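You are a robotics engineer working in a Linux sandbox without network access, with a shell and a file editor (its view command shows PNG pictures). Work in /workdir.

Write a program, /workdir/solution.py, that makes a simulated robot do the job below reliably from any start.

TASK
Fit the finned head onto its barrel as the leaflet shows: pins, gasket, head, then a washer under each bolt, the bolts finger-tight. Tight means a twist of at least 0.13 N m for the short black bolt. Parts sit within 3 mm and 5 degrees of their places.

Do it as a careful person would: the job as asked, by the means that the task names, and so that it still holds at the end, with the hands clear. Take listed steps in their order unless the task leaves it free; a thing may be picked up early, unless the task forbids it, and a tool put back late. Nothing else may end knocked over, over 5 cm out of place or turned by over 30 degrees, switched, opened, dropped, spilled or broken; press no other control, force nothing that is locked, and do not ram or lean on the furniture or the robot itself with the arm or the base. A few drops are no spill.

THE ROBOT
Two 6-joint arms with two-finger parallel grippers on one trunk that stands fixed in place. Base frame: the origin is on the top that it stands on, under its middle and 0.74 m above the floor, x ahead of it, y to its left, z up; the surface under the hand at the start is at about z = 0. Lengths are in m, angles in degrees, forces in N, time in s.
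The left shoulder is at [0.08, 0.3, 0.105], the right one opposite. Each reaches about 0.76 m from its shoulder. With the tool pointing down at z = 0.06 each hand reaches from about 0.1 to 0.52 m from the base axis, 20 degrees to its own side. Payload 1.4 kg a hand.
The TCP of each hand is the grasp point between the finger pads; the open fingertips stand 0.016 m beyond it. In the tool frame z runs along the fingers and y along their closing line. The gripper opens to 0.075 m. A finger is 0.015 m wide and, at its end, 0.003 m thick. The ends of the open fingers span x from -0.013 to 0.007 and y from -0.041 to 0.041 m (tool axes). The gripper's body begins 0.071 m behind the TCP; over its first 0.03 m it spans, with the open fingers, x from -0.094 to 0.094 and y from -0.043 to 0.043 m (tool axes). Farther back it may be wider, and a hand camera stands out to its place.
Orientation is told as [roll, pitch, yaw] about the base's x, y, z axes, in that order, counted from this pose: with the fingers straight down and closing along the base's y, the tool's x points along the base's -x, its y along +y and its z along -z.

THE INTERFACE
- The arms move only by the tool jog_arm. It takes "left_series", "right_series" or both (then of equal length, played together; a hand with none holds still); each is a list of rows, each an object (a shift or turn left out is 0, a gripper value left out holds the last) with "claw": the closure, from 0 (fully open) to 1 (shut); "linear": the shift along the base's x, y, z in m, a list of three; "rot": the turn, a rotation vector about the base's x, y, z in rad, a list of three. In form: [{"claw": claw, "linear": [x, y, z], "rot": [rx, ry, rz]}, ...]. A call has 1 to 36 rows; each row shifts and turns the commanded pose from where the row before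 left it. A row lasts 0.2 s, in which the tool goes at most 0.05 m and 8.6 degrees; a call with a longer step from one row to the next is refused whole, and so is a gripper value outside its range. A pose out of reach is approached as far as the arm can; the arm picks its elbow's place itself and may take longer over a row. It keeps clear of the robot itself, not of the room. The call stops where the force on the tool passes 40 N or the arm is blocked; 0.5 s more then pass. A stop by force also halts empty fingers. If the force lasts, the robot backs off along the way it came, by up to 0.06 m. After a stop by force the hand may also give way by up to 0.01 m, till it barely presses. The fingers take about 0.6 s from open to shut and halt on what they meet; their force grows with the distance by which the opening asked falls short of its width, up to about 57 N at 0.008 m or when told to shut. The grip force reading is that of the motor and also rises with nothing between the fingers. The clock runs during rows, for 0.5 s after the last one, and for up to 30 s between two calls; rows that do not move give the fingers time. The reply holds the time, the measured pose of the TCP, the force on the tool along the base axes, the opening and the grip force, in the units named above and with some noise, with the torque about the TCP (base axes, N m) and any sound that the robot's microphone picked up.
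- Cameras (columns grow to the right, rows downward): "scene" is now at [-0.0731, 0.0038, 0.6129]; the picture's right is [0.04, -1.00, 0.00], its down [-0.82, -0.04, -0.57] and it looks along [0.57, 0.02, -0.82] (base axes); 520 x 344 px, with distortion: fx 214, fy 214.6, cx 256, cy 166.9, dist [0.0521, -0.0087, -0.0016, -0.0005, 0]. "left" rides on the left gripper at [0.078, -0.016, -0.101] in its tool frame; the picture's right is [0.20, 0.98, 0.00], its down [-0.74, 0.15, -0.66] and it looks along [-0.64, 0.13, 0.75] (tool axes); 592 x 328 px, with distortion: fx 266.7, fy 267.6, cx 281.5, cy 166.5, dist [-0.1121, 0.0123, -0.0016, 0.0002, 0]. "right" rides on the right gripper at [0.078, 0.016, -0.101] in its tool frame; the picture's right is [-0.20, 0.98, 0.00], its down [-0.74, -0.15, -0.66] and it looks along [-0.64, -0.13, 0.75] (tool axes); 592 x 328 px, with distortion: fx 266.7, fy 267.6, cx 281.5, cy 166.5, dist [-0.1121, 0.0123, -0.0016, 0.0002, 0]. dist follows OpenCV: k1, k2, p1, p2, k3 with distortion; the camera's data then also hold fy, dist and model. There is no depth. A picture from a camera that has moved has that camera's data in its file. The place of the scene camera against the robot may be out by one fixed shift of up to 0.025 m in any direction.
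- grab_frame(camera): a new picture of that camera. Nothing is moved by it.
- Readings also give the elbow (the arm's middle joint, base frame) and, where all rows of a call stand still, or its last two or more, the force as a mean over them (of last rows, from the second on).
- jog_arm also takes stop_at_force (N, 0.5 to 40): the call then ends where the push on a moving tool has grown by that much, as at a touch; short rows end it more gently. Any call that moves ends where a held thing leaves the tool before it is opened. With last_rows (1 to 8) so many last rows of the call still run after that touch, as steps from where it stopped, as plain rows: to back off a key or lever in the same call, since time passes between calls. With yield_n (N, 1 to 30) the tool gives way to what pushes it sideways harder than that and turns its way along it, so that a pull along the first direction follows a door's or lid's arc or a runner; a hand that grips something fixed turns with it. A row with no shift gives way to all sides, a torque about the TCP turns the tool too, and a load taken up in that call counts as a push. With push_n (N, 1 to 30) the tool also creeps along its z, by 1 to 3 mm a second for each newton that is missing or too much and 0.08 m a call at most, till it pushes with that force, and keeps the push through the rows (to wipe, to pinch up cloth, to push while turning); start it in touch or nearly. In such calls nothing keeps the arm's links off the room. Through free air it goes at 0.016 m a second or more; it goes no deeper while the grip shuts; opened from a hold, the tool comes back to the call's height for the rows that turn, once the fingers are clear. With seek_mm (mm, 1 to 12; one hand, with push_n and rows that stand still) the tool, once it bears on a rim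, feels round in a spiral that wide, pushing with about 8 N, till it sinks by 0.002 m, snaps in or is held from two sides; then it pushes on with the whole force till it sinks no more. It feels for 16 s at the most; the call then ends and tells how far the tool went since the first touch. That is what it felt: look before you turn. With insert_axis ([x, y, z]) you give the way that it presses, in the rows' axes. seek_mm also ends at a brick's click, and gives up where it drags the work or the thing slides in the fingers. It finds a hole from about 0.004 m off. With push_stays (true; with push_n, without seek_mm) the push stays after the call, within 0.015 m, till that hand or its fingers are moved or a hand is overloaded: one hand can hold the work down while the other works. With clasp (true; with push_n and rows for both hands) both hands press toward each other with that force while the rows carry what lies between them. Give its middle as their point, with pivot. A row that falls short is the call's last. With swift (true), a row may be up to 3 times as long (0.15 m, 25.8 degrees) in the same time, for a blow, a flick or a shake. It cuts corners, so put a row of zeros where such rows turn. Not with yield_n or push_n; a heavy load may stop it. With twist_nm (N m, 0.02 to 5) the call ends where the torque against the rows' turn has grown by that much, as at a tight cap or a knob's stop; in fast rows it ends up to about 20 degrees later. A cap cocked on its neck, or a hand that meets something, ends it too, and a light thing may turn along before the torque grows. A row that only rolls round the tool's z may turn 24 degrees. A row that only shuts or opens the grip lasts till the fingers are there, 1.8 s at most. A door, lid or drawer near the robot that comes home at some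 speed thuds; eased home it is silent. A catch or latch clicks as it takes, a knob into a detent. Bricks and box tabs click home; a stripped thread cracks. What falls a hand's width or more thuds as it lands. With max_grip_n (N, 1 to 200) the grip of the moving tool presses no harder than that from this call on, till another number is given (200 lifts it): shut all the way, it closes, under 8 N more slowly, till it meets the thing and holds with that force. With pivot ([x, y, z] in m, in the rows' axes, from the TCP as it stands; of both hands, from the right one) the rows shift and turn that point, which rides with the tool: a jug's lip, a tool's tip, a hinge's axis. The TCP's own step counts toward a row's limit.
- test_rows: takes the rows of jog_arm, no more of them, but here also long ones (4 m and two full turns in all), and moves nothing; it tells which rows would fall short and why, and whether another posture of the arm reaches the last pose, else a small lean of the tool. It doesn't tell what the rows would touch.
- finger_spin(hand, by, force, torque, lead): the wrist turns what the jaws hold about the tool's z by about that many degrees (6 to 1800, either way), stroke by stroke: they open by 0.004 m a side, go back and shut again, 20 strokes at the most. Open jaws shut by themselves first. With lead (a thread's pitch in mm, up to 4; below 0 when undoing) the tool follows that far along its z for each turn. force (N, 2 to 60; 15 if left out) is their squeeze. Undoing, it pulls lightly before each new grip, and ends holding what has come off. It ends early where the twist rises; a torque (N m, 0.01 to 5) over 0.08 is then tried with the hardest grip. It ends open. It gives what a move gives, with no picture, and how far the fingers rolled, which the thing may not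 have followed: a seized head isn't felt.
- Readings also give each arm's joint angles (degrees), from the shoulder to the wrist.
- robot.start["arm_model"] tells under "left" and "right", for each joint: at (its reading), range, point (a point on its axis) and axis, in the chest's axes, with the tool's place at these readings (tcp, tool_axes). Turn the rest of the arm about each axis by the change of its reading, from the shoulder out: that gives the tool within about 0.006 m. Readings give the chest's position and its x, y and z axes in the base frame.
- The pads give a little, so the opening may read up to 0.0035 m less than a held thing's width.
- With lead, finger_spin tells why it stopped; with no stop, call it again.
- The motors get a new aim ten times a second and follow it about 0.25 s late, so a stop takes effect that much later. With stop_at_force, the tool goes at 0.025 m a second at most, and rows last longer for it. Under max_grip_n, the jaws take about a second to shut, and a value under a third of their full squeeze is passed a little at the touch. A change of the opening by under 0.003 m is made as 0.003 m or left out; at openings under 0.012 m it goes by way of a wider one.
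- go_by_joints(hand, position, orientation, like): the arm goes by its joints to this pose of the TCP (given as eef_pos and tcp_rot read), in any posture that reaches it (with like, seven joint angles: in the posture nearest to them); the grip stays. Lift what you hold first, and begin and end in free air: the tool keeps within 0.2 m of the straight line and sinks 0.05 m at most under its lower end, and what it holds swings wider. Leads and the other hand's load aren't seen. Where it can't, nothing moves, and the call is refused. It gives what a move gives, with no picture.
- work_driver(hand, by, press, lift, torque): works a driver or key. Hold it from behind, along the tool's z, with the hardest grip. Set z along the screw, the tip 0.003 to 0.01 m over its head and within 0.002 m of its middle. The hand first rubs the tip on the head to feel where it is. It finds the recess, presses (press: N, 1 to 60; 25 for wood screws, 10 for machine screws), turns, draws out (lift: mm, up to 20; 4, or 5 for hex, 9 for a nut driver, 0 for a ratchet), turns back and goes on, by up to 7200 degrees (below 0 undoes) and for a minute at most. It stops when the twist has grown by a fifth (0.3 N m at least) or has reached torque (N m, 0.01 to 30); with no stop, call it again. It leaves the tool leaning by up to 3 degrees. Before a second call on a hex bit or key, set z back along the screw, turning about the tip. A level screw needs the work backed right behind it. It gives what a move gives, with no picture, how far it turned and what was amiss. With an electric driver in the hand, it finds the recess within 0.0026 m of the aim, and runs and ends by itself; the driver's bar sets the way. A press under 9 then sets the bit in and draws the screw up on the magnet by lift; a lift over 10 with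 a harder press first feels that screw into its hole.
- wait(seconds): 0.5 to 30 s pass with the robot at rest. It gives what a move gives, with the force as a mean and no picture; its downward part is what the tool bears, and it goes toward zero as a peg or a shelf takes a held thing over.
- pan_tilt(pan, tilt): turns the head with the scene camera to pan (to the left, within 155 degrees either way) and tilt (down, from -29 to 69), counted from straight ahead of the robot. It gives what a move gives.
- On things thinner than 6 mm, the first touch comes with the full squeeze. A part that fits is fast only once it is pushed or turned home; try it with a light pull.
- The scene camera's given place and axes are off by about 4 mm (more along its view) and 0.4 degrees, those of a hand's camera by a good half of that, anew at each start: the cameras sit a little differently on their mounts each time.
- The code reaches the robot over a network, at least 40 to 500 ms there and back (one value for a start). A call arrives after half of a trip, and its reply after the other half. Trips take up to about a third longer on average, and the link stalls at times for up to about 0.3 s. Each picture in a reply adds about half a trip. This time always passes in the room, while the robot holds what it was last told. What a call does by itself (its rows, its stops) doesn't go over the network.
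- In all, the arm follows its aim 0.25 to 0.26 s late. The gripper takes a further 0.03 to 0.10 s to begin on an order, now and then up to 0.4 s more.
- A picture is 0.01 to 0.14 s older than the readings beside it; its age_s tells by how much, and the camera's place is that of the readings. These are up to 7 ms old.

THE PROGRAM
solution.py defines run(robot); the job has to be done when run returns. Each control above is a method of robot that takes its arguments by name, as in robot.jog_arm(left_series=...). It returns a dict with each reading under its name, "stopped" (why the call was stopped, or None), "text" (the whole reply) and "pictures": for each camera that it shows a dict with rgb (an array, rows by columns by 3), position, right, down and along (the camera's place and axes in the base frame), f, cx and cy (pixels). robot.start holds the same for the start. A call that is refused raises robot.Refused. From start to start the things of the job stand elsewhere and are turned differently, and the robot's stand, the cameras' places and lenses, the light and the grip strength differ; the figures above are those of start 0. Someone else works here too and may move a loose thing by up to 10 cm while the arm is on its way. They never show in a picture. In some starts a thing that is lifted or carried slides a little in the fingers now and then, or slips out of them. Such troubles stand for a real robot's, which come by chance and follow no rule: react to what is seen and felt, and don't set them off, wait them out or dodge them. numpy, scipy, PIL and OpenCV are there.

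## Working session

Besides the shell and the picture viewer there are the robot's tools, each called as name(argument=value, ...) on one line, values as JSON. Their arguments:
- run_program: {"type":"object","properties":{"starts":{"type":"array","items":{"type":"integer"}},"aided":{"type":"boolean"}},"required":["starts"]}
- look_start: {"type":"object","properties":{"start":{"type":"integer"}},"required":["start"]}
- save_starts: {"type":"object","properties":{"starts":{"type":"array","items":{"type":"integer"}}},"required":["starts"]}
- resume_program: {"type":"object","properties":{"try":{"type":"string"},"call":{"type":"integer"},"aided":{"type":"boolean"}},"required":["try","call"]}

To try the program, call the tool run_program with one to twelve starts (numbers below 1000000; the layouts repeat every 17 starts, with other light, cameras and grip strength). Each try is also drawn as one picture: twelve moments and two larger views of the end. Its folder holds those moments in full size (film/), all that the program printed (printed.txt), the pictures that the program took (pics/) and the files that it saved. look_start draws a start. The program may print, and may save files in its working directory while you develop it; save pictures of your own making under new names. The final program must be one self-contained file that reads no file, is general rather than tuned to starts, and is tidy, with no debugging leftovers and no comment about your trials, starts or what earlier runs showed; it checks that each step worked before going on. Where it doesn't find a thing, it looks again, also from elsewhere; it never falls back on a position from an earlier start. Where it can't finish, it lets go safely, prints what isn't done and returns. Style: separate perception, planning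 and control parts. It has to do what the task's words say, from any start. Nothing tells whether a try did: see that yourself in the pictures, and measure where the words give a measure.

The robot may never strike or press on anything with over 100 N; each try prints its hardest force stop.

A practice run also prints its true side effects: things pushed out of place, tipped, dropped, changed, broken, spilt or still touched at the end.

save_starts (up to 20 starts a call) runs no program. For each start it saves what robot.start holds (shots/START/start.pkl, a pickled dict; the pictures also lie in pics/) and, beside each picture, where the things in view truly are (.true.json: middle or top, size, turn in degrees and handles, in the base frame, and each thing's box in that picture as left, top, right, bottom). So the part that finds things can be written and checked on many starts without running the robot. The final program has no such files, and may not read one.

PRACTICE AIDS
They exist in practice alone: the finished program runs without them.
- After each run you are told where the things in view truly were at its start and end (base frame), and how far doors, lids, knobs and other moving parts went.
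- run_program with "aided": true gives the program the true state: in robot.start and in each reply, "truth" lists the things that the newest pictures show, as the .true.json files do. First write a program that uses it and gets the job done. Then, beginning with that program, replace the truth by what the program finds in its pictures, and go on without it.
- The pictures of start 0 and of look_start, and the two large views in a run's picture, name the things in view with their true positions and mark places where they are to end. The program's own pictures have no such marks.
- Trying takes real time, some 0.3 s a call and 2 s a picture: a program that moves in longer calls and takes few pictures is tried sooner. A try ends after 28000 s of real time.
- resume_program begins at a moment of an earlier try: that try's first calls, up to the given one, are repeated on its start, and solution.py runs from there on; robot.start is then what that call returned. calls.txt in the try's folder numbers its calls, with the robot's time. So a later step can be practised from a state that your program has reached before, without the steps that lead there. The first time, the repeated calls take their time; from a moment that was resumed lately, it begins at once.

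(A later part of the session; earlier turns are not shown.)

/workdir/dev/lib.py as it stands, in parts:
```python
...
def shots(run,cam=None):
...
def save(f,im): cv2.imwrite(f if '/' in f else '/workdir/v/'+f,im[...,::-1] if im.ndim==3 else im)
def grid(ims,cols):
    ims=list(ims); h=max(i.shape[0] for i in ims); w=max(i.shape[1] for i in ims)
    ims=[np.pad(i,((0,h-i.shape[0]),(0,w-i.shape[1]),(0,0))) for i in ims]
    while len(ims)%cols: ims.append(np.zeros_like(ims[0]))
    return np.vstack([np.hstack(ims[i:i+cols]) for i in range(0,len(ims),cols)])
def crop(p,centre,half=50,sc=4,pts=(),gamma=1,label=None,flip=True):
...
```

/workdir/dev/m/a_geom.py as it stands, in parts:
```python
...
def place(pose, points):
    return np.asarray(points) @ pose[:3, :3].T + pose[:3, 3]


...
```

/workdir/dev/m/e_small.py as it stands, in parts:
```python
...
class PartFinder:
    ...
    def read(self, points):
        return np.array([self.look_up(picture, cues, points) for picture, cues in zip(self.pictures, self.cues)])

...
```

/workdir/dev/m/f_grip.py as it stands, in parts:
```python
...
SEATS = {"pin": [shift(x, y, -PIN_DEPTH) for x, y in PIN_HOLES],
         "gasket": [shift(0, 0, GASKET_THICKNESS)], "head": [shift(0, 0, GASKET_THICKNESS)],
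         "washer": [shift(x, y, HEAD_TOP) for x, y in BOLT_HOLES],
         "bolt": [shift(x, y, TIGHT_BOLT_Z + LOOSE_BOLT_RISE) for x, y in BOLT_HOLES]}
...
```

```bash
cd /workdir; cut -c1-200 runs/027*/out.txt | sed -n '/candidate/,$p' | head -150
```

```text
[52 114s c9]    candidate pin 0.77 [320.13 442.84  12.66]  {vs true [ 1.5 -1.   0.4] tilt 0}
[52 114s c9]    candidate pin 0.76 [449.47 215.85  19.99]  {vs true [ 130.8 -228.     7.7] tilt 0}
[52 114s c9]    register ['barrel', 'gasket'] 713 score 0.89 [-0.67 -0.24  0.64  0.03  0.04  0.09]
[52 114s c9]    register ['barrel', 'gasket'] 836 score 0.90 [-0.13  0.14 -0.21  0.13  0.13  0.01]
[52 114s c9]    register ['barrel', 'gasket'] 404 score 0.77 [-0.59  0.58  0.39  0.13 -0.11  0.23]
[52 114s c9]    register ['barrel', 'gasket'] 222 score 0.74 [ 0.46  0.15 -0.28  0.16  0.28  0.02]
[52 114s c9]    register ['barrel', 'gasket'] 455 score 0.83 [ 0.09 -0.43  0.27 -0.1  -0.19 -0.17]
[52 114s c9]    register ['barrel', 'gasket'] 396 score 0.92 [-0.15  0.17  0.08 -0.07  0.15  0.19]
[52 114s c9]    register ['barrel', 'gasket'] 400 score 0.86 [ 0.27 -0.07  0.08  0.03  0.15 -0.01]
[52 114s c9]    register ['barrel', 'gasket'] 146 score 0.73 [-0.35 -0.7  -0.31  0.21  0.11 -0.02]
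[52 114s c9]    register ['barrel', 'gasket'] 372 score 0.76 [-0.06 -0.16 -0.66  0.47  0.23 -0.07]
[52 114s c10]    candidate washer 1.18 [ 320.7  -296.28   17.88]  {vs true [ 0.  -1.1 -0.4] tilt 0}
[52 114s c10]    candidate washer 1.18 [ 380.75 -246.24   17.76]  {vs true [ 0.1 -1.1 -0.5] tilt 0}
[52 114s c10]    candidate washer 1.17 [ 320.69 -246.31   17.77]  {vs true [ 0.  -1.1 -0.5] tilt 0}
[52 114s c10]    candidate washer 1.17 [ 380.81 -296.27   17.9 ]  {vs true [ 0.2 -1.1 -0.4] tilt 0}
[52 114s c10]    candidate washer 0.58 [ 383.83 -250.     10.98]  {vs true [ 3.2 -4.8 -7.3] tilt 0}
[52 114s c10]    candidate washer 0.55 [ 383.53 -290.69    9.42]  {vs true [ 2.9  4.5 -8.9] tilt 0}
[52 114s c14]    candidate bolt 1.08 [ 451.07 -165.09   36.71]  {vs true [ 0.4 -0.9 -0.6] tilt 0}
[52 114s c14]    candidate bolt 1.07 [ 451.73 -114.63   36.31]  {vs true [ 1.1 -0.5 -1. ] tilt 0}
[52 114s c14]    candidate bolt 1.05 [ 548.2  -210.84    8.13] L {vs true [ 0.5 -0.7 -0.1] tilt 83}
[52 114s c14]    candidate bolt 1.00 [ 433.4  -309.69   16.61] L {vs true [ 0.8 -1.5  0.3] tilt 83}
[53 123s c14] CHECKPOINT s0 call 53
[53 123s c14] ===== 0 pin 0
[53 123s c14] PLAN pin left cost 0.1  at [320.13 442.84  12.66] tilt 25 -> 25
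[55 126s c14]    register ['barrel', 'gasket'] 221 score 0.76 [ 0.54  1.16 -0.32  0.05  0.1   0.08]
[55 126s c15]    look pin trust 0.60 [-0.16  0.15  0.11] {vs true [ 1.3 -0.8  0.5] tilt 0}
[57 129s c15]    register ['barrel', 'gasket'] 225 score 0.79 [ 0.5  -0.24  0.16 -0.02  0.01 -0.02]
[57 129s c15]    look pin trust 0.74 [ 0.04 -0.03 -0.27] {vs true [ 1.4 -0.9  0.2] tilt 0}
[59 133s c15]    at grip [ 0.72 -0.05  0.43  0.1   0.07  0.13] F [-0.2 -0.4 -0.5]
[60 136s c15]    gripped 0.0087
[63 145s c16]    register ['barrel'] 264 score 0.87 [ 0.02  0.92  0.55  0.06  0.1  -0.07]
[63 145s c16]    watcher merit 3.23 dist 0.265
[65 150s c16]    register ['barrel'] 239 score 0.78 [ 1.66 -1.6  -0.59  0.25 -0.49  0.11]
[66 150s c16]    measure pin score 0.70 shown 0.44 [-0.01  0.01 -0.77  0.29 -0.2  -0.  ] {vs true [ 0.4 -0.1  1. ] tilt 1}
[70 156s c16]    register ['barrel'] 212 score 0.71 [ 0.02 -0.28 -0.05 -0.1  -0.04  0.06]
[71 156s c17]    measure pin score 0.62 shown 0.46 [ 0.61  0.24 -0.7   0.72  1.2   0.  ] {vs true [ 0.1 -0.9  0.3] tilt 0}
[71 156s c17]    miss [-0.31 -0.36  1.21 -1.57 -1.05 -0.39]
[72 160s c17]    lowered to 0.0 F [-3.2  2.5  2.7] [0.19 0.67]
[76 166s c17]    register ['barrel'] 226 score 0.76 [-1.04  0.31 -0.19 -0.16  0.14 -0.14]
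[77 166s c17]    inspect pin score 0.57 shown 1.00 [ 0.17 -0.12  0.11  0.17  0.16 -0.  ] {vs true [ 0.7 -0.1  0.1] tilt 0}
[78 168s c17] CHECKPOINT s1 call 78
[78 168s c17] ===== 1 pin 1
[78 168s c17] PLAN pin left cost 0.1  at [449.47 215.85  19.99] tilt 25 -> 25
[80 172s c17]    register ['barrel', 'gasket'] 169 score 0.83 [ 0.38  0.17 -0.17  0.19  0.15  0.31]
[80 172s c17]    look pin trust 0.85 [-0.25  0.12  0.13] {vs true [ 1.6 -0.9 -0.2] tilt 0}
[82 175s c17]    register ['barrel', 'gasket'] 198 score 0.84 [ 0.47  0.35 -0.14 -0.01 -0.11 -0.05]
[82 175s c17]    look pin trust 1.01 [-0.44 -0.2   0.4 ] {vs true [ 1.1 -1.1  0.2] tilt 0}
[87 184s c17]    at grip [ 0.89 -0.47  0.42  0.48  0.04  0.02] F [-0.8  0.3 -0.7]
[88 186s c17]    gripped 0.0087
[91 193s c18]    register ['barrel'] 231 score 0.92 [ 1.44  0.1   0.59  0.26  0.1  -0.05]
[91 193s c18]    watcher merit 3.28 dist 0.300
[93 197s c18]    register ['barrel'] 170 score 0.71 [ 0.98 -0.64 -0.64 -0.24 -0.33  0.07]
[94 197s c18]    measure pin score 0.79 shown 0.36 [-0.54 -0.05 -0.01 -0.14 -0.   -0.  ] {vs true [ 0.5 -0.3  0.5] tilt 0}
[99 205s c18]    register ['barrel'] 174 score 0.60 [ 0.18 -0.51  0.25  0.03  0.06  0.02]
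[100 205s c19]    measure pin score 0.59 shown 0.42 [ 1.73  0.34 -1.79  0.56  2.33 -0.  ] {vs true [ 2.  -1.6 -0.8] tilt 0}
[100 205s c19]    miss [-1.73  0.36  2.27 -1.99 -2.34  2.31]
[102 208s c19]    register ['barrel'] 174 score 0.59 [-0.06  0.11  0.12  0.08  0.1  -0.18]
[103 208s c20]    measure pin score 0.70 shown 0.49 [ 0.33 -0.29 -4.44 -0.68 -5.33  0.  ] {vs true [ 0.7 -0.8 -5.7] tilt 0}
[103 208s c20]    miss [-0.27  0.42  5.22  1.84  1.69  1.59]
[105 211s c20]    register ['barrel'] 173 score 0.62 [-0.05 -0.04 -0.09  0.26 -0.34  0.34]
[106 211s c20]    measure pin score 0.57 shown 0.54 [-4.8  -0.7  -1.51 -0.55  8.55  0.04] {vs true [-1.1  0.1 -7.9] tilt 1}
[106 211s c20]    miss [ 3.95 -2.28  1.34 -1.9  -5.3   2.24]
[111 218s c20]    register ['barrel'] 166 score 0.53 [ 0.   -0.04  0.04 -0.42  0.08 -0.29]
[112 218s c21]    measure pin score 0.51 shown 0.58 [ 3.68  1.03 -0.93  2.04 -7.59  0.14] {vs true [ 1.1 -0.5 -8.3] tilt 6}
[112 218s c21]    miss [-3.66  1.45  0.66  3.26  6.37  2.43]
[115 223s c21]    register ['barrel'] 164 score 0.69 [-0.16  0.44 -0.25 -0.   -0.07 -0.11]
[116 223s c22]    measure pin score 0.48 shown 0.68 [-4.07 -0.08 -2.19  0.49  6.01 -0.03] {vs true [ -1.9   1.2 -11.1] tilt 1}
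[116 223s c22]    miss [ 3.58 -1.82  1.59 -3.77 -4.33  1.13]
[117 227s c22]    lowered to -1.0 F [-1.4  1.   0.9] [-3.64  2.46]
[121 233s c22]    register ['barrel'] 143 score 0.76 [-0.56  0.52 -0.01 -0.15  0.13 -0.07]
[122 233s c22]    inspect pin score 0.49 shown 1.00 [ 0.79  0.02 -0.15  0.14  0.04 -0.  ] {vs true [ 0.6 -0.8 -0.2] tilt 0}
trying again, because the pin isn't on its seat
[122 233s c22] PLAN pin left cost 2.7  at [365.11  87.39  89.14] tilt 17 -> 25
[124 236s c22]    register ['barrel', 'gasket'] 662 score 0.81 [ 0.56  0.29 -0.94  0.2   0.1   0.16]
[124 236s c22]    look pin trust 0.31 [0.23 0.64 0.04] {vs true [-2.3  1.2 -1.1] tilt 0}
[133 262s c23]    register ['barrel', 'gasket'] 217 score 0.80 [ 0.6   0.74 -0.1   0.23 -0.08  0.17]
[133 262s c23]    register ['barrel', 'gasket'] 307 score 0.83 [-0.    0.19 -0.61  0.19  0.31  0.22]
[133 262s c23]    register ['barrel', 'gasket'] 736 score 0.79 [-0.44 -1.07 -0.1   0.1   0.2   0.09]
[133 262s c23]    register ['barrel', 'gasket'] 1044 score 0.84 [-0.42 -0.03 -0.4   0.28  0.14  0.04]
[133 262s c24]    candidate pin 0.62 [409.04 260.3   12.91] L {vs true [ 41.4 173.5 -77.4] tilt 0}
[133 262s c35] PLAN pin left cost 6.4  at [409.04 260.3   12.91] tilt 45 -> -45
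[135 279s c35]    register ['barrel', 'gasket'] 350 score 0.79 [ 1.55 -0.39  0.18  0.1  -0.01  0.23]
[135 279s c35]    look pin trust 0.28 [ 8.71 20.68  0.22] {vs true [ 50.1 194.1 -77.1] tilt 0}
[143 302s c36]    register ['barrel', 'gasket'] 467 score 0.89 [ 0.1   0.58 -0.19  0.32  0.11  0.08]
[143 302s c36]    register ['barrel', 'gasket'] 369 score 0.88 [-0.76  0.39 -0.26 -0.02  0.08 -0.03]
[143 302s c36]    register ['barrel', 'gasket'] 727 score 0.83 [-0.02 -0.3   0.21  0.13  0.19  0.1 ]
[143 302s c36]    register ['barrel', 'gasket'] 386 score 0.90 [-1.16 -0.42  0.7   0.25  0.42 -0.18]
[151 322s c37]    register ['barrel', 'gasket'] 644 score 0.86 [-1.48  0.49 -0.05 -0.05  0.32  0.08]
[151 322s c37]    register ['barrel', 'gasket'] 430 score 0.86 [-0.05  0.6  -0.03  0.28  0.13  0.2 ]
[151 322s c38]    register ['barrel', 'gasket'] 579 score 0.85 [-0.02 -0.06  0.    0.02  0.17  0.03]
[151 322s c38]    register ['barrel', 'gasket'] 411 score 0.84 [-1.35  0.83 -0.94 -0.1   0.51  0.17]
[159 343s c39]    register ['barrel', 'gasket'] 368 score 0.85 [ 0.14  0.09 -0.72 -0.07 -0.12 -0.17]
[159 343s c39]    register ['barrel', 'gasket'] 875 score 0.85 [-0.89 -0.17  0.03  0.25  0.11  0.06]
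[159 343s c39]    register ['barrel', 'gasket'] 266 score 0.80 [ 1.38 -0.45 -0.2   0.32 -0.37 -0.02]
[159 343s c40]    register ['barrel', 'gasket'] 649 score 0.80 [-0.32 -1.2  -0.3   0.31 -0.06  0.05]
[159 343s c40]    candidate pin 0.66 [337.72 366.65  26.18] L {vs true [-29.9 279.8 -64.1] tilt 0}
[159 343s c40]    candidate pin 0.55 [337.85 304.09  18.65]  {vs true [-29.8 217.3 -71.6] tilt 0}
[159 343s c41] PLAN pin left cost 2.6  at [337.72 366.65  26.18] tilt -37 -> 52
[161 350s c41]    register ['barrel', 'gasket'] 309 score 0.89 [ 0.47  0.37  0.73 -0.25  0.01  0.06]
[161 350s c41]    look pin trust 0.45 [1.02 0.07 0.04] {vs true [-28.9 279.9 -64.1] tilt 0}
[169 371s c42]    register ['barrel', 'gasket'] 356 score 0.84 [ 0.25 -0.04 -0.28  0.15 -0.09 -0.02]
[169 371s c42]    register ['barrel', 'gasket'] 326 score 0.86 [-0.62  0.45  0.12  0.17  0.09  0.14]
[169 371s c42]    register ['barrel', 'gasket'] 186 score 0.77 [-0.33  0.65  1.05 -0.33  0.05  0.03]
[169 371s c42]    register ['barrel', 'gasket'] 410 score 0.81 [-0.58 -0.19 -0.91  0.11 -0.03 -0.08]
[169 371s c43]    candidate pin 0.60 [388.3  190.9    5.06] L {vs true [ 20.6 104.1 -85.2] tilt 0}
[177 389s c44]    register ['barrel', 'gasket'] 227 score 0.88 [-0.52 -0.04  0.23 -0.06 -0.03 -0.09]
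[177 389s c44]    register ['barrel', 'gasket'] 409 score 0.86 [-0.08 -0.6  -0.27  0.12 -0.09  0.1 ]
[177 389s c44]    register ['barrel', 'gasket'] 473 score 0.90 [-0.28  0.42 -0.14  0.07 -0.01  0.16]
[177 389s c44]    register ['barrel', 'gasket'] 362 score 0.93 [-0.22 -0.18 -0.77 -0.09  0.07  0.2 ]
[177 389s c45]    candidate pin 0.59 [401.4  393.81  12.96] L {vs true [ 33.7 307.  -77.3] tilt 0}
[185 407s c45]    register ['barrel', 'gasket'] 215 score 0.90 [ 0.18  0.64 -0.78 -0.16 -0.09 -0.08]
[185 407s c45]    register ['barrel', 'gasket'] 312 score 0.89 [-0.99  0.45  0.14 -0.21  0.28  0.07]
[185 407s c45]    register ['barrel', 'gasket'] 150 score 0.78 [-0.84  0.66  1.34  0.07  0.12  0.18]
[185 407s c45]    register ['barrel', 'gasket'] 238 score 0.91 [-0.36  0.11  0.36 -0.13  0.11  0.08]
[193 428s c47]    register ['barrel', 'gasket'] 371 score 0.88 [-0.18  0.52 -0.71 -0.07 -0.11 -0.05]
[193 428s c47]    register ['barrel', 'gasket'] 883 score 0.85 [-0.76 -0.32  0.45  0.22  0.11  0.08]
[193 428s c47]    register ['barrel', 'gasket'] 267 score 0.80 [ 1.29  0.14  0.09  0.26 -0.4   0.03]
[193 428s c47]    register ['barrel', 'gasket'] 632 score 0.82 [-0.09 -0.71 -0.64  0.25  0.03  0.05]
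[193 428s c48]    candidate pin 0.64 [337.36 367.06  26.45] L {vs true [-30.3 280.2 -63.8] tilt 0}
[193 428s c49] PLAN pin left cost 2.2  at [337.36 367.06  26.45] tilt -36 -> 52
[195 434s c49]    register ['barrel', 'gasket'] 301 score 0.88 [ 0.71  0.9   0.68 -0.22  0.04  0.09]
[195 434s c49]    look pin trust 0.39 [1.1  0.09 0.03] {vs true [-29.2 280.3 -63.8] tilt 0}
[203 455s c50]    register ['barrel', 'gasket'] 355 score 0.84 [ 0.79 -0.18 -0.15  0.17 -0.25 -0.04]
[203 455s c50]    register ['barrel', 'gasket'] 322 score 0.86 [-0.61  0.58  0.17  0.13  0.1   0.15]
[203 455s c50]    register ['barrel', 'gasket'] 190 score 0.77 [-0.26  0.88  0.9  -0.42  0.01  0.02]
[203 455s c50]    register ['barrel', 'gasket'] 410 score 0.82 [-0.43 -0.23 -0.61  0.1  -0.04 -0.09]
[203 455s c51]    candidate pin 0.62 [377.74 190.72   4.98] L {vs true [ 10.1 103.9 -85.3] tilt 0}
[211 473s c52]    register ['barrel', 'gasket'] 229 score 0.90 [-0.25 -0.19  0.42 -0.08  0.   -0.11]
[211 473s c52]    register ['barrel', 'gasket'] 412 score 0.90 [-0.23  0.21 -0.26  0.11 -0.02  0.28]
[211 473s c52]    register ['barrel', 'gasket'] 473 score 0.89 [ 0.03  0.94 -0.76  0.06 -0.04  0.17]
[211 473s c52]    register ['barrel', 'gasket'] 364 score 0.91 [-0.45 -0.33 -0.96 -0.14  0.15  0.13]
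[219 491s c54]    register ['barrel', 'gasket'] 214 score 0.89 [-0.04  0.47 -1.1  -0.16 -0.04 -0.15]
[219 491s c54]    register ['barrel', 'gasket'] 315 score 0.88 [-0.82  0.37  0.21 -0.21  0.29  0.05]
[219 491s c54]    register ['barrel', 'gasket'] 152 score 0.76 [-0.71  0.77  1.67  0.16  0.14  0.3 ]
[219 491s c54]    register ['barrel', 'gasket'] 240 score 0.90 [-0.6  -0.09  0.25 -0.18  0.04  0.05]
[227 512s c56]    register ['barrel', 'gasket'] 369 score 0.86 [ 0.17  0.47 -0.81 -0.09 -0.17 -0.13]
[227 512s c56]    register ['barrel', 'gasket'] 886 score 0.85 [-0.76 -0.34  0.13  0.22  0.09  0.03]
[227 512s c56]    register ['barrel', 'gasket'] 266 score 0.80 [ 1.37 -0.37 -0.01  0.28 -0.46 -0.  ]
[227 512s c56]    register ['barrel', 'gasket'] 617 score 0.82 [-0.82 -1.8  -0.59  0.25  0.05 -0.05]
[227 512s c56]    candidate pin 0.56 [337.95 304.11  18.67]  {vs true [-29.7 217.3 -71.6] tilt 0}
[227 512s c56]    candidate pin 0.56 [337.25 367.21  26.48] L {vs true [-30.4 280.4 -63.8] tilt 0}
[235 529s c57]    register ['barrel', 'gasket'] 670 score 0.84 [-1.15 -0.23 -0.1  -0.06  0.28  0.03]
[235 529s c57]    register ['barrel', 'gasket'] 577 score 0.86 [-0.5  -0.23 -0.04 -0.01  0.24  0.1 ]
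[235 529s c57]    register ['barrel', 'gasket'] 424 score 0.85 [-0.42  0.68 -0.12  0.46  0.45  0.1 ]
[235 529s c57]    register ['barrel', 'gasket'] 345 score 0.89 [-0.55  0.53 -1.69  0.26  0.26  0.16]
[235 529s c58]    candidate pin 0.57 [270.43  66.13  92.87] L {vs true [-14.2   5.3   2.6] tilt 0}
[243 553s c59]    register ['barrel', 'gasket'] 550 score 0.82 [ 0.37  0.27 -0.77  0.13  0.19  0.22]
[243 553s c59]    register ['barrel', 'gasket'] 485 score 0.77 [ 0.01 -0.77  0.04  0.25  0.03  0.18]
[243 553s c59]    register ['barrel', 'gasket'] 961 score 0.86 [-0.47 -0.54 -0.71  0.15  0.23  0.07]
[243 553s c59]    register ['barrel', 'gasket'] 304 score 0.77 [ 0.92 -0.11 -0.66  0.1   0.08  0.01]
```

```bash
cd /workdir/dev; cat lib.py; cat m/d_vision.py; sed -n 1,200p m/e_small.py
```

```text
import pickle,time,sys,glob,json
for f in open('/workdir/dev/order.txt').read().split(): exec(compile(open(f'/workdir/dev/m/{f}.py').read(),f'/workdir/dev/m/{f}.py','exec'))
np.set_printoptions(precision=2,suppress=True,linewidth=220); U6=spread(1,1)
def rundir(run): return glob.glob(f'/workdir/runs/{run}*')[0]
def log(run):
    f=open(rundir(run)+'/log.pkl','rb'); out=[]
    try:
        while True: out.append(pickle.load(f))
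    except EOFError: pass
    return out[0] if isinstance(out[0],list) else out
def shots(run,cam=None):
    out=[]
    for name,k,r,x in log(run):
        if name=='grab_frame' and (cam is None or k['camera']==cam):
            c=k['camera']; p=Picture(r['pictures'][c]); p.n=x['n']; p.cam=c; p.truth=r.get('truth'); p.x=x
            if c in x:
                p.kin=Kinematics(c); p.kin.set_flaws(x[c][1]); p.q=x[c][0]; p.w=x[c][2]; p.tool=p.kin.true(p.q); p.pose=p.tool@p.kin.mount
                p.hidden=p.cover([place(p.tool,h) for h in hand_hulls(p.w)])
            out.append(p)
    return out
def save(f,im): cv2.imwrite(f if '/' in f else '/workdir/v/'+f,im[...,::-1] if im.ndim==3 else im)
def grid(ims,cols):
    ims=list(ims); h=max(i.shape[0] for i in ims); w=max(i.shape[1] for i in ims)
    ims=[np.pad(i,((0,h-i.shape[0]),(0,w-i.shape[1]),(0,0))) for i in ims]
    while len(ims)%cols: ims.append(np.zeros_like(ims[0]))
    return np.vstack([np.hstack(ims[i:i+cols]) for i in range(0,len(ims),cols)])
def crop(p,centre,half=50,sc=4,pts=(),gamma=1,label=None,flip=True):
    c=np.rint(p.pixels(np.array(centre)) if len(centre)==3 else centre).astype(int); hx,hy=np.broadcast_to(half,2)
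    im=cv2.warpAffine(p.rgb,np.array([[sc,0,(hx-c[0]+.5)*sc-.5],[0,sc,(hy-c[1]+.5)*sc-.5]],float),(int(2*hx*sc),int(2*hy*sc)),flags=cv2.INTER_CUBIC)
    if gamma!=1: im=(255*(im/255.)**gamma).astype(np.uint8)
    for P,col in zip(pts,[(0,255,0),(255,0,255),(0,255,255),(255,255,0)]*3):
        if len(P)==0: continue
        uv=p.pixels(np.array(P)[:,:3]) if np.shape(P)[1]>2 else np.array(P)
        for u,v in (uv-c+[hx+.5,hy+.5])*sc-.5:
            if abs(u)<1e4 and abs(v)<1e4: cv2.circle(im,(int(round(u)),int(round(v))),1 if sc>=4 else 0,col,-1)
    if flip and getattr(p,'cam','')!='scene': im=im[::-1,::-1].copy()
    cv2.putText(im,str(label if label is not None else getattr(p,'n','')),(3,14),0,0.5,(255,0,0),1)
    return im
def outl(p,pose,shape): return carried(pose,shape(place(inv(pose),p.pose[:3,3])))
def motion(run,n0=0,n1=10**9,side=None):
    for name,k,r,x in log(run)[1:]:
        if n0<=x['n']<=n1 and 'time_s' in r and name!='grab_frame':
            for s in ([side] if side else [a for a in ('left','right') if a+'_series' in k or k.get('hand')==a]):
                print(x['n'],name,r['time_s'],s,np.array(r[s+'_eef_pos'])*1000,r[s+'_tcp_rot'],'F',r[s+'_wrist_force'],'w',r[s+'_gripper_width'],r[s+'_gripper_force'],r['stopped'] or '')
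def ortho(p,z,x0,x1,y0,y1,res=0.0004,gamma=0.6,lines=True):
    ys,xs=np.meshgrid(np.arange(y1,y0,-res),np.arange(x1,x0,-res))
    uv=p.pixels(np.stack([xs,ys,0*xs+z],-1)).astype(np.float32)
    im=cv2.remap(p.rgb,uv[...,0],uv[...,1],cv2.INTER_CUBIC); im=(255*(im/255.)**gamma).astype(np.uint8)
    if not lines: return im
    for x in np.arange(np.ceil(x0*100)+1,x1*100):
        v=int(round((x1-x/100)/res)); im[v:v+1,::4]=(255,0,0); cv2.putText(im,str(int(x*10)),(0,v),0,0.3,(255,0,0),1)
    for y in np.arange(np.ceil(y0*100)+1,y1*100):
        u=int(round((y1-y/100)/res)); im[::4,u:u+1]=(255,0,0)
        if y%2==0: cv2.putText(im,str(int(y*10)),(u-12,10),0,0.3,(0,0,255),1)
    return im
def things(s):
    out={}
    for c in ('scene','left','right'):
        d=json.load(open(f'/workdir/shots/{s}/pics/000_{c}.true.json')); d=d if isinstance(d,list) else d['things']
        for o in d:
            if 'yaw' in o: out[(o['name'],tuple(o['centre']))]=o
    return list(out.values())
def reg(p,pose,shape,lee=spread(3,.6)):
    f=track([p],pose,shape,lee); p.pose=pose@inv(f.pose)@p.pose; return f
def start(s):
    d=pickle.load(open(f'/workdir/shots/{s}/start.pkl','rb')); p=Picture(d['pictures']['scene']); p.cam='scene'; p.truth=things(s); p.n=s; return p
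def one(truth,n): return [o for o in truth if o['name']==n and 'yaw' in o]

def alltruth(run):
    T={}
    for name,k,r,x in log(run):
        for o in r.get('truth') or []:
            if 'yaw' in o: T[o['name'],tuple(o['centre'])]=o
    return list(T.values())
NAMES={'barrel':('finned cylinder barrel',.09),'gasket':('copper head gasket',.024),'head':('finned cylinder head',.008),'gasket board':('gasket board',0),'bolt board':('bolt board',0),'leaflet':('leaflet',0)}
def truepose(T,n):
    o=one(T,NAMES[n][0])[0]; return upright(*o['centre'][:2],NAMES[n][1],o['yaw'])@shift(0,.011*(n=='gasket'),0)
SURV=['024_start20']+['025_start%d'%s for s in (21,32,33,30,29,24,27,25)]
def truebench(T):
    b=Bench(); b.things=[Thing(n,truepose(T,n)) for n in NAMES if one(T,NAMES[n][0])]; return b
def survey(run):
    """hand pictures with final calibration; bench as believed; truth"""
    L=log(run); x=L[-1][3]; T=alltruth(run); b=Bench(); b.things=[Thing(n,P) for n,P,_ in x['things']]; out=[]
    for p in shots(run):
        if p.cam!='scene' and p.n>12:
            p.kin.set_flaws(x[p.cam][1]); p.pose=p.kin.true(p.q)@p.kin.mount; out.append(p)
    return out,b,T
VERB=[0]
def say(*a):
    if VERB[0]: print(*a)
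def replay(run):
    L=log(run); R=type('R',(),{'start':L[0][2]}); w=Workplace(R); pics={'left':[],'right':[]}; A={a.side:a for a in w.arms}
    for a in w.arms: w.calibration.see_fingers(a.kin,a.picture(R.start['pictures'][a.side]),a.width)
    for p in shots(run):
        if p.cam=='scene': w.scene=p; continue
        a=A[p.cam]; p.kin=a.kin; p.pose=a.kin.true(p.q)@a.kin.mount; a.lens=p; a.reading=PARKED.copy(); a.play=np.zeros(6); a.width=p.w
        if p.n<=12:
            if p.w>.07: w.calibration.see_fingers(a.kin,p,p.w)
            continue
        if not w.bench.things: w.bench.things=[Thing(n,P) for n,P,_ in p.x['things']]
        k=len(pics[p.cam]); b=w.bench['barrel']; w.sight(p,[b])
        for t in w.bench.things:
            if not w.calibration.count(thing=t): t.pose=shift(*(b.pose-b.first_pose)[:3,3])@t.first_pose
        if k: w.sight(p,w.bench.all(*LANDMARKS[1:]))
        pics[p.cam].append(p)
    for p in pics['left']+pics['right']: p.pose=p.kin.true(p.q)@p.kin.mount
    return w,pics,alltruth(run)
def loadsv(s):
    th,ps,T=pickle.load(open('/workdir/dev/sv_%s.pkl'%s,'rb')); b=Bench(); b.things=[Thing(*t) for t in th]; P=[]
    for d in ps: p=Picture.__new__(Picture); p.__dict__.update(d); p.smooth=cv2.GaussianBlur(p.rgb.astype(np.float32),(0,0),0.7); P.append(p)
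    return b,P,T
TN={'pin':'locating pin','washer':'thick washer','bolt':'short black bolt'}
SV=[20,21,32,33,30,29,24,27,25]


# ---------------------------------------------------------------- perception: pictures and edges

class Picture:
    """A camera's picture. Its pose is the camera's in the frame that things are sought in."""

    def __init__(self, data):
        self.rgb = np.ascontiguousarray(data["rgb"])
        self.smooth = cv2.GaussianBlur(self.rgb.astype(np.float32), (0, 0), 0.7)
        self.lens = np.array([[data["f"], 0, data["cx"]], [0, data["fy"], data["cy"]], [0, 0, 1]])
        self.dist = np.array(data["dist"], float)
        axes = np.array([data["right"], data["down"], data["along"]]).T
        self.pose = frame(Rotation.from_matrix(axes).as_matrix(), data["position"])
        self.height, self.width = self.rgb.shape[:2]
        self.hidden = np.zeros((self.height, self.width), bool)

    def project(self, local):
        """Pixels of points given in the camera's frame."""
        depth = np.maximum(local[..., 2], 0.5 * np.hypot(local[..., 0], local[..., 1]) + 1e-6)
        x, y = local[..., 0] / depth, local[..., 1] / depth
        k1, k2, p1, p2, k3 = self.dist
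        r = x * x + y * y
        gain = 1 + r * (k1 + r * (k2 + r * k3))
        u = x * gain + 2 * p1 * x * y + p2 * (r + 2 * x * x)
        v = y * gain + p1 * (r + 2 * y * y) + 2 * p2 * x * y
        return np.stack([u * self.lens[0, 0] + self.lens[0, 2], v * self.lens[1, 1] + self.lens[1, 2]], -1)

    def pixels(self, points):
        return self.project(place(inv(self.pose), points))

    def local_rays(self, pixels):
        flat = cv2.undistortPointsIter(np.asarray(pixels, float).reshape(-1, 1, 2), self.lens, self.dist,
                                       None, None, (cv2.TERM_CRITERIA_COUNT, 30, 0)).reshape(-1, 2)
        return unit(np.c_[flat, np.ones(len(flat))])

    def on_level(self, pixels, z):
        """Where the rays of these pixels meet a level plane."""
        rays = self.local_rays(pixels) @ self.pose[:3, :3].T
        return self.pose[:3, 3] + rays * ((z - self.pose[2, 3]) / np.minimum(rays[:, 2:], -1e-3))

    def shows(self, pixels):
        u, v = np.moveaxis(np.rint(pixels).astype(int), -1, 0)
        inside = (u > 2) & (u < self.width - 3) & (v > 2) & (v < self.height - 3)
        return inside & ~self.hidden[np.clip(v, 0, self.height - 1), np.clip(u, 0, self.width - 1)]

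    def sample(self, pixels, image=None):
        u, v = np.moveaxis(np.asarray(pixels, np.float32), -1, 0)
        return cv2.remap(self.smooth if image is None else image, np.atleast_2d(u), np.atleast_2d(v),
                         cv2.INTER_CUBIC, borderMode=cv2.BORDER_REPLICATE)

    def cover(self, hulls, grow=3):
        """Mask of the convex bodies given by their corners."""
        mask = np.zeros(self.hidden.shape, np.uint8)
        for corners in hulls:
            cv2.fillConvexPoly(mask, cv2.convexHull(np.rint(self.pixels(corners)).astype(np.int32)), 1)
        return cv2.dilate(mask, np.ones((2 * grow + 1,) * 2, np.uint8)) > 0

    def without(self, hulls):
        """This picture with some convex bodies blanked out."""
        picture = copy.copy(self)
        picture.hidden = self.hidden | self.cover(hulls, 2)
        return picture


# An outline is an array of edge samples: place, direction, and whether the side to the left of
# that direction is darker (-1), brighter (1) or either (0).

def arc(x, y, z, radius, count, shade=0, start=0.0, sweep=360.0):
    a = (start + (np.arange(count) + 0.5) * sweep / count) * DEG
    zero = np.zeros(count)
    return np.c_[x + radius * np.cos(a), y + radius * np.sin(a), zero + z, -np.sin(a), np.cos(a), zero, zero + shade]


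def segment(a, b, count, shade=0):
    a, b = np.array(a, float), np.array(b, float)
    steps = (np.arange(count) + 1) / (count + 1)
    return np.c_[a + np.outer(steps, b - a), np.tile(unit(b - a), (count, 1)), np.full(count, shade)]


def rounded_box(half_x, half_y, radius, z, shade=0):
    parts = []
    for k in range(4):
        a, b = (half_x, half_y) if k % 2 == 0 else (half_y, half_x)
        side = np.vstack([segment((a, radius - b, z), (a, b - radius, z), 26, shade),
                          arc(a - radius, b - radius, z, radius, 6, shade, 0, 90)])
        parts.append(carried(turn(2, 90 * k), side))
    return np.vstack(parts)


def flanks(x, y, low, high, radius, eye, count, shade=0):
    """The two sides of an upright cylinder as seen from a point; the shade is that of its inside."""
    toward = unit(np.array([eye[0] - x, eye[1] - y, 0]))
    across = np.cross(Z, toward) * radius
    foot, top = np.array([x, y, low]), np.array([x, y, high])
    near = toward * radius ** 2 / max(np.hypot(eye[0] - x, eye[1] - y), radius)
    return np.vstack([segment(foot + across + near, top + across + near, count, shade),
                      segment(top - across + near, foot - across + near, count, shade)])


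def unhidden(outline, eye, cylinders):
    """The samples that no upright cylinder (x, y, low, high, radius) hides from a point."""
    points, rays = outline[:, :3], eye - outline[:, :3]
    keep = np.ones(len(outline), bool)
    rise = np.where(np.abs(rays[:, 2]) < 1e-9, 1e-9, rays[:, 2])
    for x, y, low, high, radius in cylinders:
        span = np.sort([(low + 2e-4 - points[:, 2]) / rise, (high - 2e-4 - points[:, 2]) / rise], axis=0).clip(0, 1)
        offset = points[:, :2] - (x, y)
        share = (-(offset * rays[:, :2]).sum(1) / ((rays[:, :2] ** 2).sum(1) + 1e-12)).clip(*span)
        keep &= (span[1] <= span[0]) | (norm(offset + share[:, None] * rays[:, :2], axis=1) > radius - 2e-4)
    return outline[keep]


def box_edges(x, y, low, high, half_x, half_y, eye, count, shade=0):
    """The top edges of a box, and the bottom edges of the sides that face a point."""
    corners = np.array([(x + half_x, y - half_y, 0), (x + half_x, y + half_y, 0),
                        (x - half_x, y + half_y, 0), (x - half_x, y - half_y, 0)])
    edges = []
    for a, b in zip(corners, np.roll(corners, -1, 0)):
        n = int(count * norm(b - a) / (4 * (half_x + half_y))) + 1
        faces = np.cross(b - a, Z) @ unit(eye - a) > 0.15 * norm(b - a)
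        edges.append(segment(a + Z * high, b + Z * high, n, 0 if faces else shade))
        if faces:
            edges.append(segment(a + Z * (low + 0.0008), b + Z * (low + 0.0008), n, -1))
    return np.vstack(edges)


def carried(pose, outline):
    return np.c_[place(pose, outline[:, :3]), outline[:, 3:6] @ pose[:3, :3].T, outline[:, 6]]


def edge_pixels(picture, local, outline):
    """Pixels and normals of an outline that has the given pose in the camera's frame."""
    pixels = picture.project(place(local, outline[:, :3]))
    along = unit(picture.project(place(local, outline[:, :3] + 1e-4 * outline[:, 3:6])) - pixels)
    return pixels, np.c_[along[:, 1], -along[:, 0]]


def nearest_edges(picture, local, outline, reach):
    """For each sample the edge nearest to it in the picture: pixel, normal and weight."""
    pixels, normals = edge_pixels(picture, local, outline)
    steps = np.arange(-reach - 1, reach + 1.01, 0.5)
    profile = picture.sample(pixels[:, None] + steps[None, :, None] * normals[:, None])
    change = profile[:, 2:] - profile[:, :-2]
    strength = np.where(outline[:, 6:] * change.sum(2) < 0, 0, norm(change, axis=2) / 1.73)
    steps, middle = steps[2:-2], strength[:, 1:-1]
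    peak = (middle >= strength[:, 2:]) & (middle >= strength[:, :-2])
    merit = np.where(peak, middle * np.exp(-0.5 * (steps / (0.7 * reach)) ** 2), 0)
    rows, best = np.arange(len(outline)), merit.argmax(1)
    a, b, c = (strength[rows, best + k] for k in range(3))
    offset = steps[best] + 0.25 * (a - c) / np.minimum(a - 2 * b + c, -1e-6)
    shown = picture.shows(pixels)
    weight = np.where(shown & (merit.max(1) > 2.5), np.minimum(b / 12, 1), 0)
    return pixels + offset[:, None] * normals, normals, weight, shown


class Fit:
    """A pose fitted to edges, the share of the visible outline that agrees, and its sharpness."""

    def __init__(self, pose, agree, shown, information):
        self.pose, self.information = pose, information
        self.score, self.shown = agree.sum() / (shown.sum() + 5), shown.mean()
        self.support = agree.sum() / (shown.sum() + 30)
< truncated lines 277-291 >
...picture.pose) @ pose, outline, reach)))
        weight = np.concatenate([f[4] for f in found])
        for _ in range(2):
            misses, slopes = zip(*[edge_misses(f[0], pose, *f[1:4]) for f in found])
            misses, slopes = np.concatenate(misses), np.vstack(slopes)
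            weighted = slopes.T * (weight / (1 + (misses / (0.25 * reach)) ** 2))
            step = -np.linalg.solve(weighted @ slopes + firmness,
                                    weighted @ misses + firmness @ untwist(inv(centre) @ pose))
            pose = pose @ twist(step)
    shown = np.concatenate([f[5] for f in found])
    agree = (weight > 0) & (np.abs(misses + slopes @ step) < 0.8)
    return Fit(pose, agree, shown, weighted @ slopes)


def edge_misses(picture, pose, points, targets, normals):
    """Distances in pixels from the edges, and how they change with a twist of the pose."""
    local = inv(picture.pose) @ pose
    seen = place(local, points)
    pixels = picture.project(seen)
    pull = np.stack([((picture.project(seen + 1e-6 * axis) - pixels) * normals).sum(1) * 1e6
                     for axis in local[:3, :3].T], 1)
    return ((pixels - targets) * normals).sum(1), np.c_[pull, np.cross(points, pull)]


def edge_directions(picture):
    """Eight maps of how surely an edge of each direction passes near a pixel."""
    if not hasattr(picture, "directions"):
        image = cv2.GaussianBlur(picture.smooth, (0, 0), 0.7)
        gx, gy = cv2.Sobel(image, cv2.CV_32F, 1, 0) / 8, cv2.Sobel(image, cv2.CV_32F, 0, 1) / 8
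        a, b = (gx * gx - gy * gy).mean(2), (2 * gx * gy).mean(2)
        maps = [np.maximum((a * np.cos(k * np.pi / 4) + b * np.sin(k * np.pi / 4)) / (np.hypot(a, b) + 9), 0) ** 2
                for k in range(8)]
        picture.directions = np.array([cv2.GaussianBlur(cv2.dilate(m, np.ones((3, 3))), (0, 0), 1.2) for m in maps],
                                      np.float32)
    return np.where(picture.hidden, np.float32(0.3), picture.directions)


def search(picture, poses, shape, reach):
    """Slides each pose's outline over the picture; gives the best places, best first."""
    border, half = 60, reach // 2
    maps = np.pad(edge_directions(picture), ((0, 0),) + ((2 * half + border,) * 2,) * 2,
                  constant_values=0.3)[:, ::2, ::2]
    found = []
    for pose in poses:
        local = inv(picture.pose) @ pose
        outline = shape(inv(local)[:3, 3])
        pixels, normals = edge_pixels(picture, local, outline)
        bins = np.rint(np.arctan2(normals[:, 1], normals[:, 0]) / (np.pi / 8)).astype(int) % 8
        corners = np.rint((pixels + border) / 2).astype(int)
        inside = ((corners >= 0) & (corners < np.array(maps.shape[:0:-1]) - 2 * half - 1)).all(1)
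        votes = np.full((2 * half + 1,) * 2, 0.3 * (~inside).sum(), np.float32)
        for k, (j, i) in zip(bins[inside], corners[inside]):
            votes += maps[k, i:i + 2 * half + 1, j:j + 2 * half + 1]
        i, j = np.unravel_index(votes.argmax(), votes.shape)
        middle = pixels.mean(0)
        rays = picture.local_rays([middle, middle + 2 * np.array([j - half, i - half])])
        found.append((votes.max() / len(outline), picture.pose @ twist(np.r_[0, 0, 0, aligning(*rays)]) @ local))
    return [pose for _, pose in sorted(found, key=lambda f: -f[0])]


def locate(picture, poses, shape, reach=48, tries=4):
    """Finds a large part that lies near one of these poses, free in all six directions."""
    eye, guesses = picture.pose[:3, 3], []
    for pose, roll, scale in itertools.product(poses, (-4, 0, 4), (-0.08, 0, 0.08)):
        sight = pose[:3, 3] - eye
        guesses.append(shift(*sight * scale) @ turned_about(pose, eye, unit(sight) * roll * DEG))
    fits = [track([picture], pose, shape, spread(10, 3)) for pose in search(picture, guesses, shape, reach)[:tries]]
    return max(fits, key=lambda fit: fit.score * min(fit.shown, 0.6))


def locate_level(picture, poses, shape, reach, leeway, tries=4):
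    """Finds a large part that lies level, at the height of these poses and near one of them."""
    fits = []
    for pose in search(picture, poses, shape, reach)[:tries]:
        level = upright(*picture.on_level(picture.pixels(pose[:3, 3]), poses[0][2, 3])[0], yaw_of(pose))
        fits.append(track([picture], level, shape, leeway, (4, 3, 3, 2, 2)))
    return max(fits, key=lambda fit: fit.score * min(fit.shown, 0.8))


# ---------------------------------------------------------------- perception: finding the small parts

def ring(z, radius, count):
    return arc(0, 0, z, radius, count)[:, :3]


def column(low, high, count, y=0.0):
    return np.linspace((0, y, low), (0, y, high), count)


# Points inside a part, and points just beside it, in its own frame. A part that lies has its x down.
CORES = {"pin": column(0.001, 0.023, 5), "washer": ring(0.003, 0.0083, 8),
         "bolt": np.vstack([column(0.004, 0.054, 8), column(0.048, 0.054, 2, 0.0055), column(0.048, 0.054, 2, -0.0055)])}
HALOS = {"pin": np.vstack([column(0.002, 0.022, 2, y) for y in (-0.013, 0.013)]),
         "washer": np.vstack([ring(0.003, 0.016, 6), ring(0.004, 0.001, 2)]),
         "bolt": np.vstack([column(0.004, 0.036, 4, y) for y in (-0.0085, 0.0085)] + [column(-0.006, 0.064, 2)])}
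# A rod's silhouette: places along it and beside it, and for its ends how far their rims bulge.
PROFILES = {"pin": np.array([(s, r, 0) for s in (4, 10, 15, 21) for r in (-5, 5)] + [(0, 0, -5), (24, 0, 5)] * 2) * MM,
            "bolt": np.array([(s, r, 0) for s in (4, 13, 24, 36) for r in (-4.7, 4.7)] + [(0, 0, -4), (58, 0, 8)] * 2
                             + [(s, r, 0) for s in (49, 55) for r in (-8.5, 8.5)] + [(45, -8, -6), (45, 8, -6)]) * MM}
# Along a part that lies: places, the radius at each, and where its weight acts.
KEELS = {"pin": (np.linspace(0.003, 0.021, 4), np.full(4, 0.005), 0.012),
         "bolt": (np.r_[np.linspace(0.002, 0.041, 8), 0.0457, 0.055], np.r_[np.full(8, 0.0047), 0.0103, 0.0083], 0.036)}
RACK_HOLES = {"pin": ("gasket board", [(0.07, -0.025), (0.07, 0.02)]),
              "bolt": ("bolt board", [(x, 0.075) for x in (-0.075, -0.025, 0.025, 0.075)])}


def cue(picture, name):
    """How much each pixel looks like a part: brass by its colour, black by its darkness, steel by its glint."""
    rgb = picture.smooth + 8
    r, g, b = np.moveaxis(rgb, -1, 0)
    if name == "washer":
        return np.clip((np.log(r / b) - 0.33) / 0.25, 0, 1) * np.clip((g / r - 0.52) / 0.1, 0, 1)
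    if name == "bolt":
        light = np.log(rgb.max(2))
        return np.clip((np.percentile(light[~picture.hidden], 65) - light - 0.3) / 0.4, 0, 1) * (g < 1.2 * r)
    light = np.log(rgb.min(2))
    around = np.sort([np.roll(light, step, (0, 1)) for step in np.rint(ring(0, 11, 16)[:, :2]).astype(int)], 0)[-4]
    return cv2.GaussianBlur(cv2.dilate(np.clip((light - around - 0.05) / 0.12, 0, 1), np.ones((5, 5))), (0, 0), 1.5)


def heights(blocks, points):
    """The height of the top of whatever is at these places."""
    tops = np.zeros(points.shape[:-1])
    for block in blocks:
        inside = (np.abs(place(block.inverse, points * (1, 1, 0) + block.pose[2, 3] * Z))[..., :2] < block.half[:2]).all(-1)
        tops = np.maximum(tops, inside * (block.pose[2, 3] + block.half[2]))
    return tops


def standing(blocks, spots):
    poses = np.tile(np.eye(4), (len(spots), 1, 1))
    poses[:, :2, 3], poses[:, 2, 3] = spots[:, :2], heights(blocks, spots)
    return poses


def lying(name, blocks, spots, yaws):
    """Poses in which a rod rests with its weight over these spots and its axis along these yaws."""
    places, radii, middle = KEELS[name]
    ways = np.c_[np.cos(yaws * DEG), np.sin(yaws * DEG), 0 * yaws]
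    floor = heights(blocks, spots[:, None] + ways[:, None] * (places - middle)[:, None]) + radii
    pitches = np.arange(-24, 24.1, 1.5) * DEG
    rests = (floor[:, None] - np.sin(pitches)[:, None] * (places - middle)).max(2)
    pitch = pitches[rests.argmin(1)][:, None]
    axes, across = ways * np.cos(pitch) + Z * np.sin(pitch), np.cross(Z, ways)
    poses = np.tile(np.eye(4), (len(spots), 1, 1))
    poses[:, :3] = np.stack([np.cross(across, axes), across, axes,
                             np.c_[spots[:, :2], rests.min(1)] - axes * middle], -1)
    return poses


def lies(pose):
    return abs(pose[2, 2]) < 0.7


def overlap(part, other):
    core = place(part.pose, CORES[part.name])
    return min(block.distance(core).min() for block in other.blocks()) < 0.001


def leeway_of(pose, level=6.0, height=1.0):
    return spread((height, level, level), (8, 2 * height, 0.01)) if lies(pose) else spread((level, level, height), (1, 1, 0.01))


class PartFinder:
    """Finds small parts of one kind in several pictures at once."""
    MASKED_ABOVE = {"pin": 0.03, "washer": 0.021, "bolt": 0.0085}
    RACK_BONUS = {"pin": 0.0, "bolt": 0.3}

    def __init__(self, name, pictures, bench):
        self.name, self.pictures, self.bench = name, pictures, bench
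        self.ground = [block for thing in bench.all(*LANDMARKS) for block in thing.blocks()]
        self.solids = [block for block in bench.blocks(bench.all(name)) if block.corners()[:, 2].max() > 0.0085]
        masked = [c for c in (block.corners() for block in self.solids) if c[:, 2].max() > self.MASKED_ABOVE[name]]
        self.cues = [np.where(p.hidden | p.cover(masked, 1), np.nan, cue(p, name)).astype(np.float32) for p in pictures]

    @staticmethod
    def look_up(picture, image, points, *layer):
        """A map's values at points; not a number where the picture doesn't tell."""
        u, v = np.moveaxis(np.rint(picture.pixels(points)).astype(int), -1, 0)
        inside = (u >= 0) & (u < picture.width) & (v >= 0) & (v < picture.height)
        near = norm(points - picture.pose[:3, 3], axis=-1) < 0.45
        return np.where(inside & near, image[(*layer, v * inside, u * inside)], np.nan)

    def read(self, points):
        return np.array([self.look_up(picture, cues, points) for picture, cues in zip(self.pictures, self.cues)])

    def edge_votes(self, poses):
        """How well the pictures' edges run along the silhouettes of rods at these poses."""
        origins, axes, votes = poses[:, None, :3, 3], poses[:, None, :3, 2], []
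        places, sides, bulges = PROFILES[self.name].T[..., None]
        for picture, cues in zip(self.pictures, self.cues):
            view = unit(picture.pose[:3, 3] - origins)
            across = unit(np.cross(axes, view))
            along = np.cross(view, across)
            points = origins + axes * places + across * sides + along * bulges * np.abs((axes * view).sum(2, keepdims=True))
            du, dv = np.moveaxis(picture.pixels(origins + along * MM) - picture.pixels(origins), -1, 0)
            bins = (np.rint(np.arctan2(dv, du) * 8 / np.pi).astype(int) + 4 * (bulges[:, 0] == 0)) % 8
            votes.append(self.look_up(picture, edge_directions(picture) + 0 * cues, points, bins))
        return self.agreed(np.array(votes)).mean(1)

    @staticmethod
    def agreed(values):
        return np.nansum(values, 0) / (np.isfinite(values).sum(0) + 0.4)

    def merit(self, poses):
        """How much more the insides of parts at these poses look like a part than their surroundings."""
        core, halo = (np.einsum("nij,mj->nmi", poses[:, :3, :3], p) + poses[:, None, :3, 3]
                      for p in (CORES[self.name], HALOS[self.name]))
        inside = self.read(core)
        if self.name == "pin":
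            top = core[..., 2] > core[..., 2].max(1, keepdims=True) - 0.004
            inside = np.fmax.reduce(np.where(top, inside, np.nan), axis=2, keepdims=True)
        return self.agreed(inside).mean(1) - 0.7 * self.agreed(self.read(halo)).mean(1)

    def guesses(self, middle, radius):
        steps = np.arange(-radius, radius, 0.003 if radius > 0.03 else 0.002)
        spots = box_corners(middle[0] + steps, middle[1] + steps, [0])
        spots = spots[within_reach(spots) | (radius < 0.03)]
        spots[:, 2] = heights(self.ground, spots)
        ups = {"pin": (0.009, PIN_LENGTH), "washer": (0.003,), "bolt": (0.007, 0.014)}[self.name]
        cues = np.max([self.agreed(self.read(spots + Z * up)) for up in ups], 0)
        spots = spots[np.argsort(-cues)[:np.clip((cues > 0.1).sum(), 400, 2500)]]
        if self.name == "washer":
            rims = (spots[:, None] + ring(0, 0.0083, 6)).reshape(-1, 3)
            return standing(self.ground, np.unique(np.rint(rims * (500, 500, 0)), axis=0) / 500)
        yaws = np.arange(0, 360, 10.0) if self.name == "bolt" else np.arange(0, 180, 20.0)
        poses = lying(self.name, self.ground, np.repeat(spots, len(yaws), 0), np.tile(yaws, len(spots)))
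        return np.concatenate([poses, standing(self.ground, spots)]) if self.name == "pin" else poses

    def in_rack(self):
        board, holes = RACK_HOLES.get(self.name, (None, []))
        return [shift(*place(self.bench[board].pose, (x, y, BOARD_Z))) for x, y in holes]

    def shape(self, pose):
        blocks = [block for block in self.solids if block.distance(pose[:3, 3]) < 0.2]

        def outline(eye):
            edges = SHAPES[self.name](eye)
            shown = in_sight(place(pose, eye), place(pose, edges[:, :3]), blocks)
            return edges[shown] if shown.any() else edges[:1]
        return outline

    def fit(self, pose, bonus=0.0):
        """A part fitted from a guess; its trust tells how well its edges and its looks agree with the pictures."""
        point = Thing(self.name, pose).middle
        pictures = [p for p in self.pictures if norm(point - p.pose[:3, 3]) < 0.4 and p.shows(p.pixels(point))]
        fit = track(pictures or self.pictures, pose, self.shape(pose), leeway_of(pose, 4), (4, 3, 2, 2))
        part = Thing(self.name, fit.pose)
        part.trust = fit.support + 0.4 * self.merit(fit.pose[None])[0] + bonus
        return part

    def find(self, middle, radius, tries=40):
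        """The parts round a place, the surest first."""
        poses = self.guesses(middle, radius)
        merits = self.merit(poses)
        parts = [self.fit(pose, self.RACK_BONUS[self.name]) for pose in self.in_rack()
                 if norm((pose[:3, 3] - middle)[:2]) < 1.4 * radius]
        if self.name in PROFILES:
            likely = np.argsort(-merits)[:20000]
            poses, merits = poses[likely], 0.4 * merits[likely] + self.edge_votes(poses[likely])
        middles = poses[:, :3, 3] + poses[:, :3, 2] * BODIES[self.name][-1][3] / 2
        for _ in range(tries):
            best = merits.argmax()
            parts.append(self.fit(poses[best]))
            apart = norm((middles - middles[best])[:, :2], axis=1)
            alike = poses[:, :3, 2] @ poses[best, :3, 2] > 0.92
            merits -= (apart < 0.005) * alike + 0.04 * (apart < 0.02)
        found = []
        for part in sorted(parts, key=lambda part: -part.trust):
            if not any(overlap(part, other) for other in found):
                found.append(part)
        return found
```

```bash
cd /workdir/dev; rm -f ../v/a.png; cat > t1.py <<'E'
exec(open('lib.py').read())
S={p.n:p for p in shots('027')}
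ims=[]
for n in (65,66,70,71,76,77,93,94,99,100,102,103,105,106,121,122):
    p=S[n]
    T=[o for o in p.truth if o['name']=='locating pin' and o['centre'][2]>0.08]
    b=[t for t in p.x['things'] if t[0]=='barrel'][0][1]
    k=0 if n<80 else 1
    c=place(b@SEATS['pin'][k],(0,0,.028))
    ims.append(crop(p,c,(32,40),5,gamma=0.8))
save('a.png',grid(ims,6))
E
python3 t1.py
```

```text
(no output)
```

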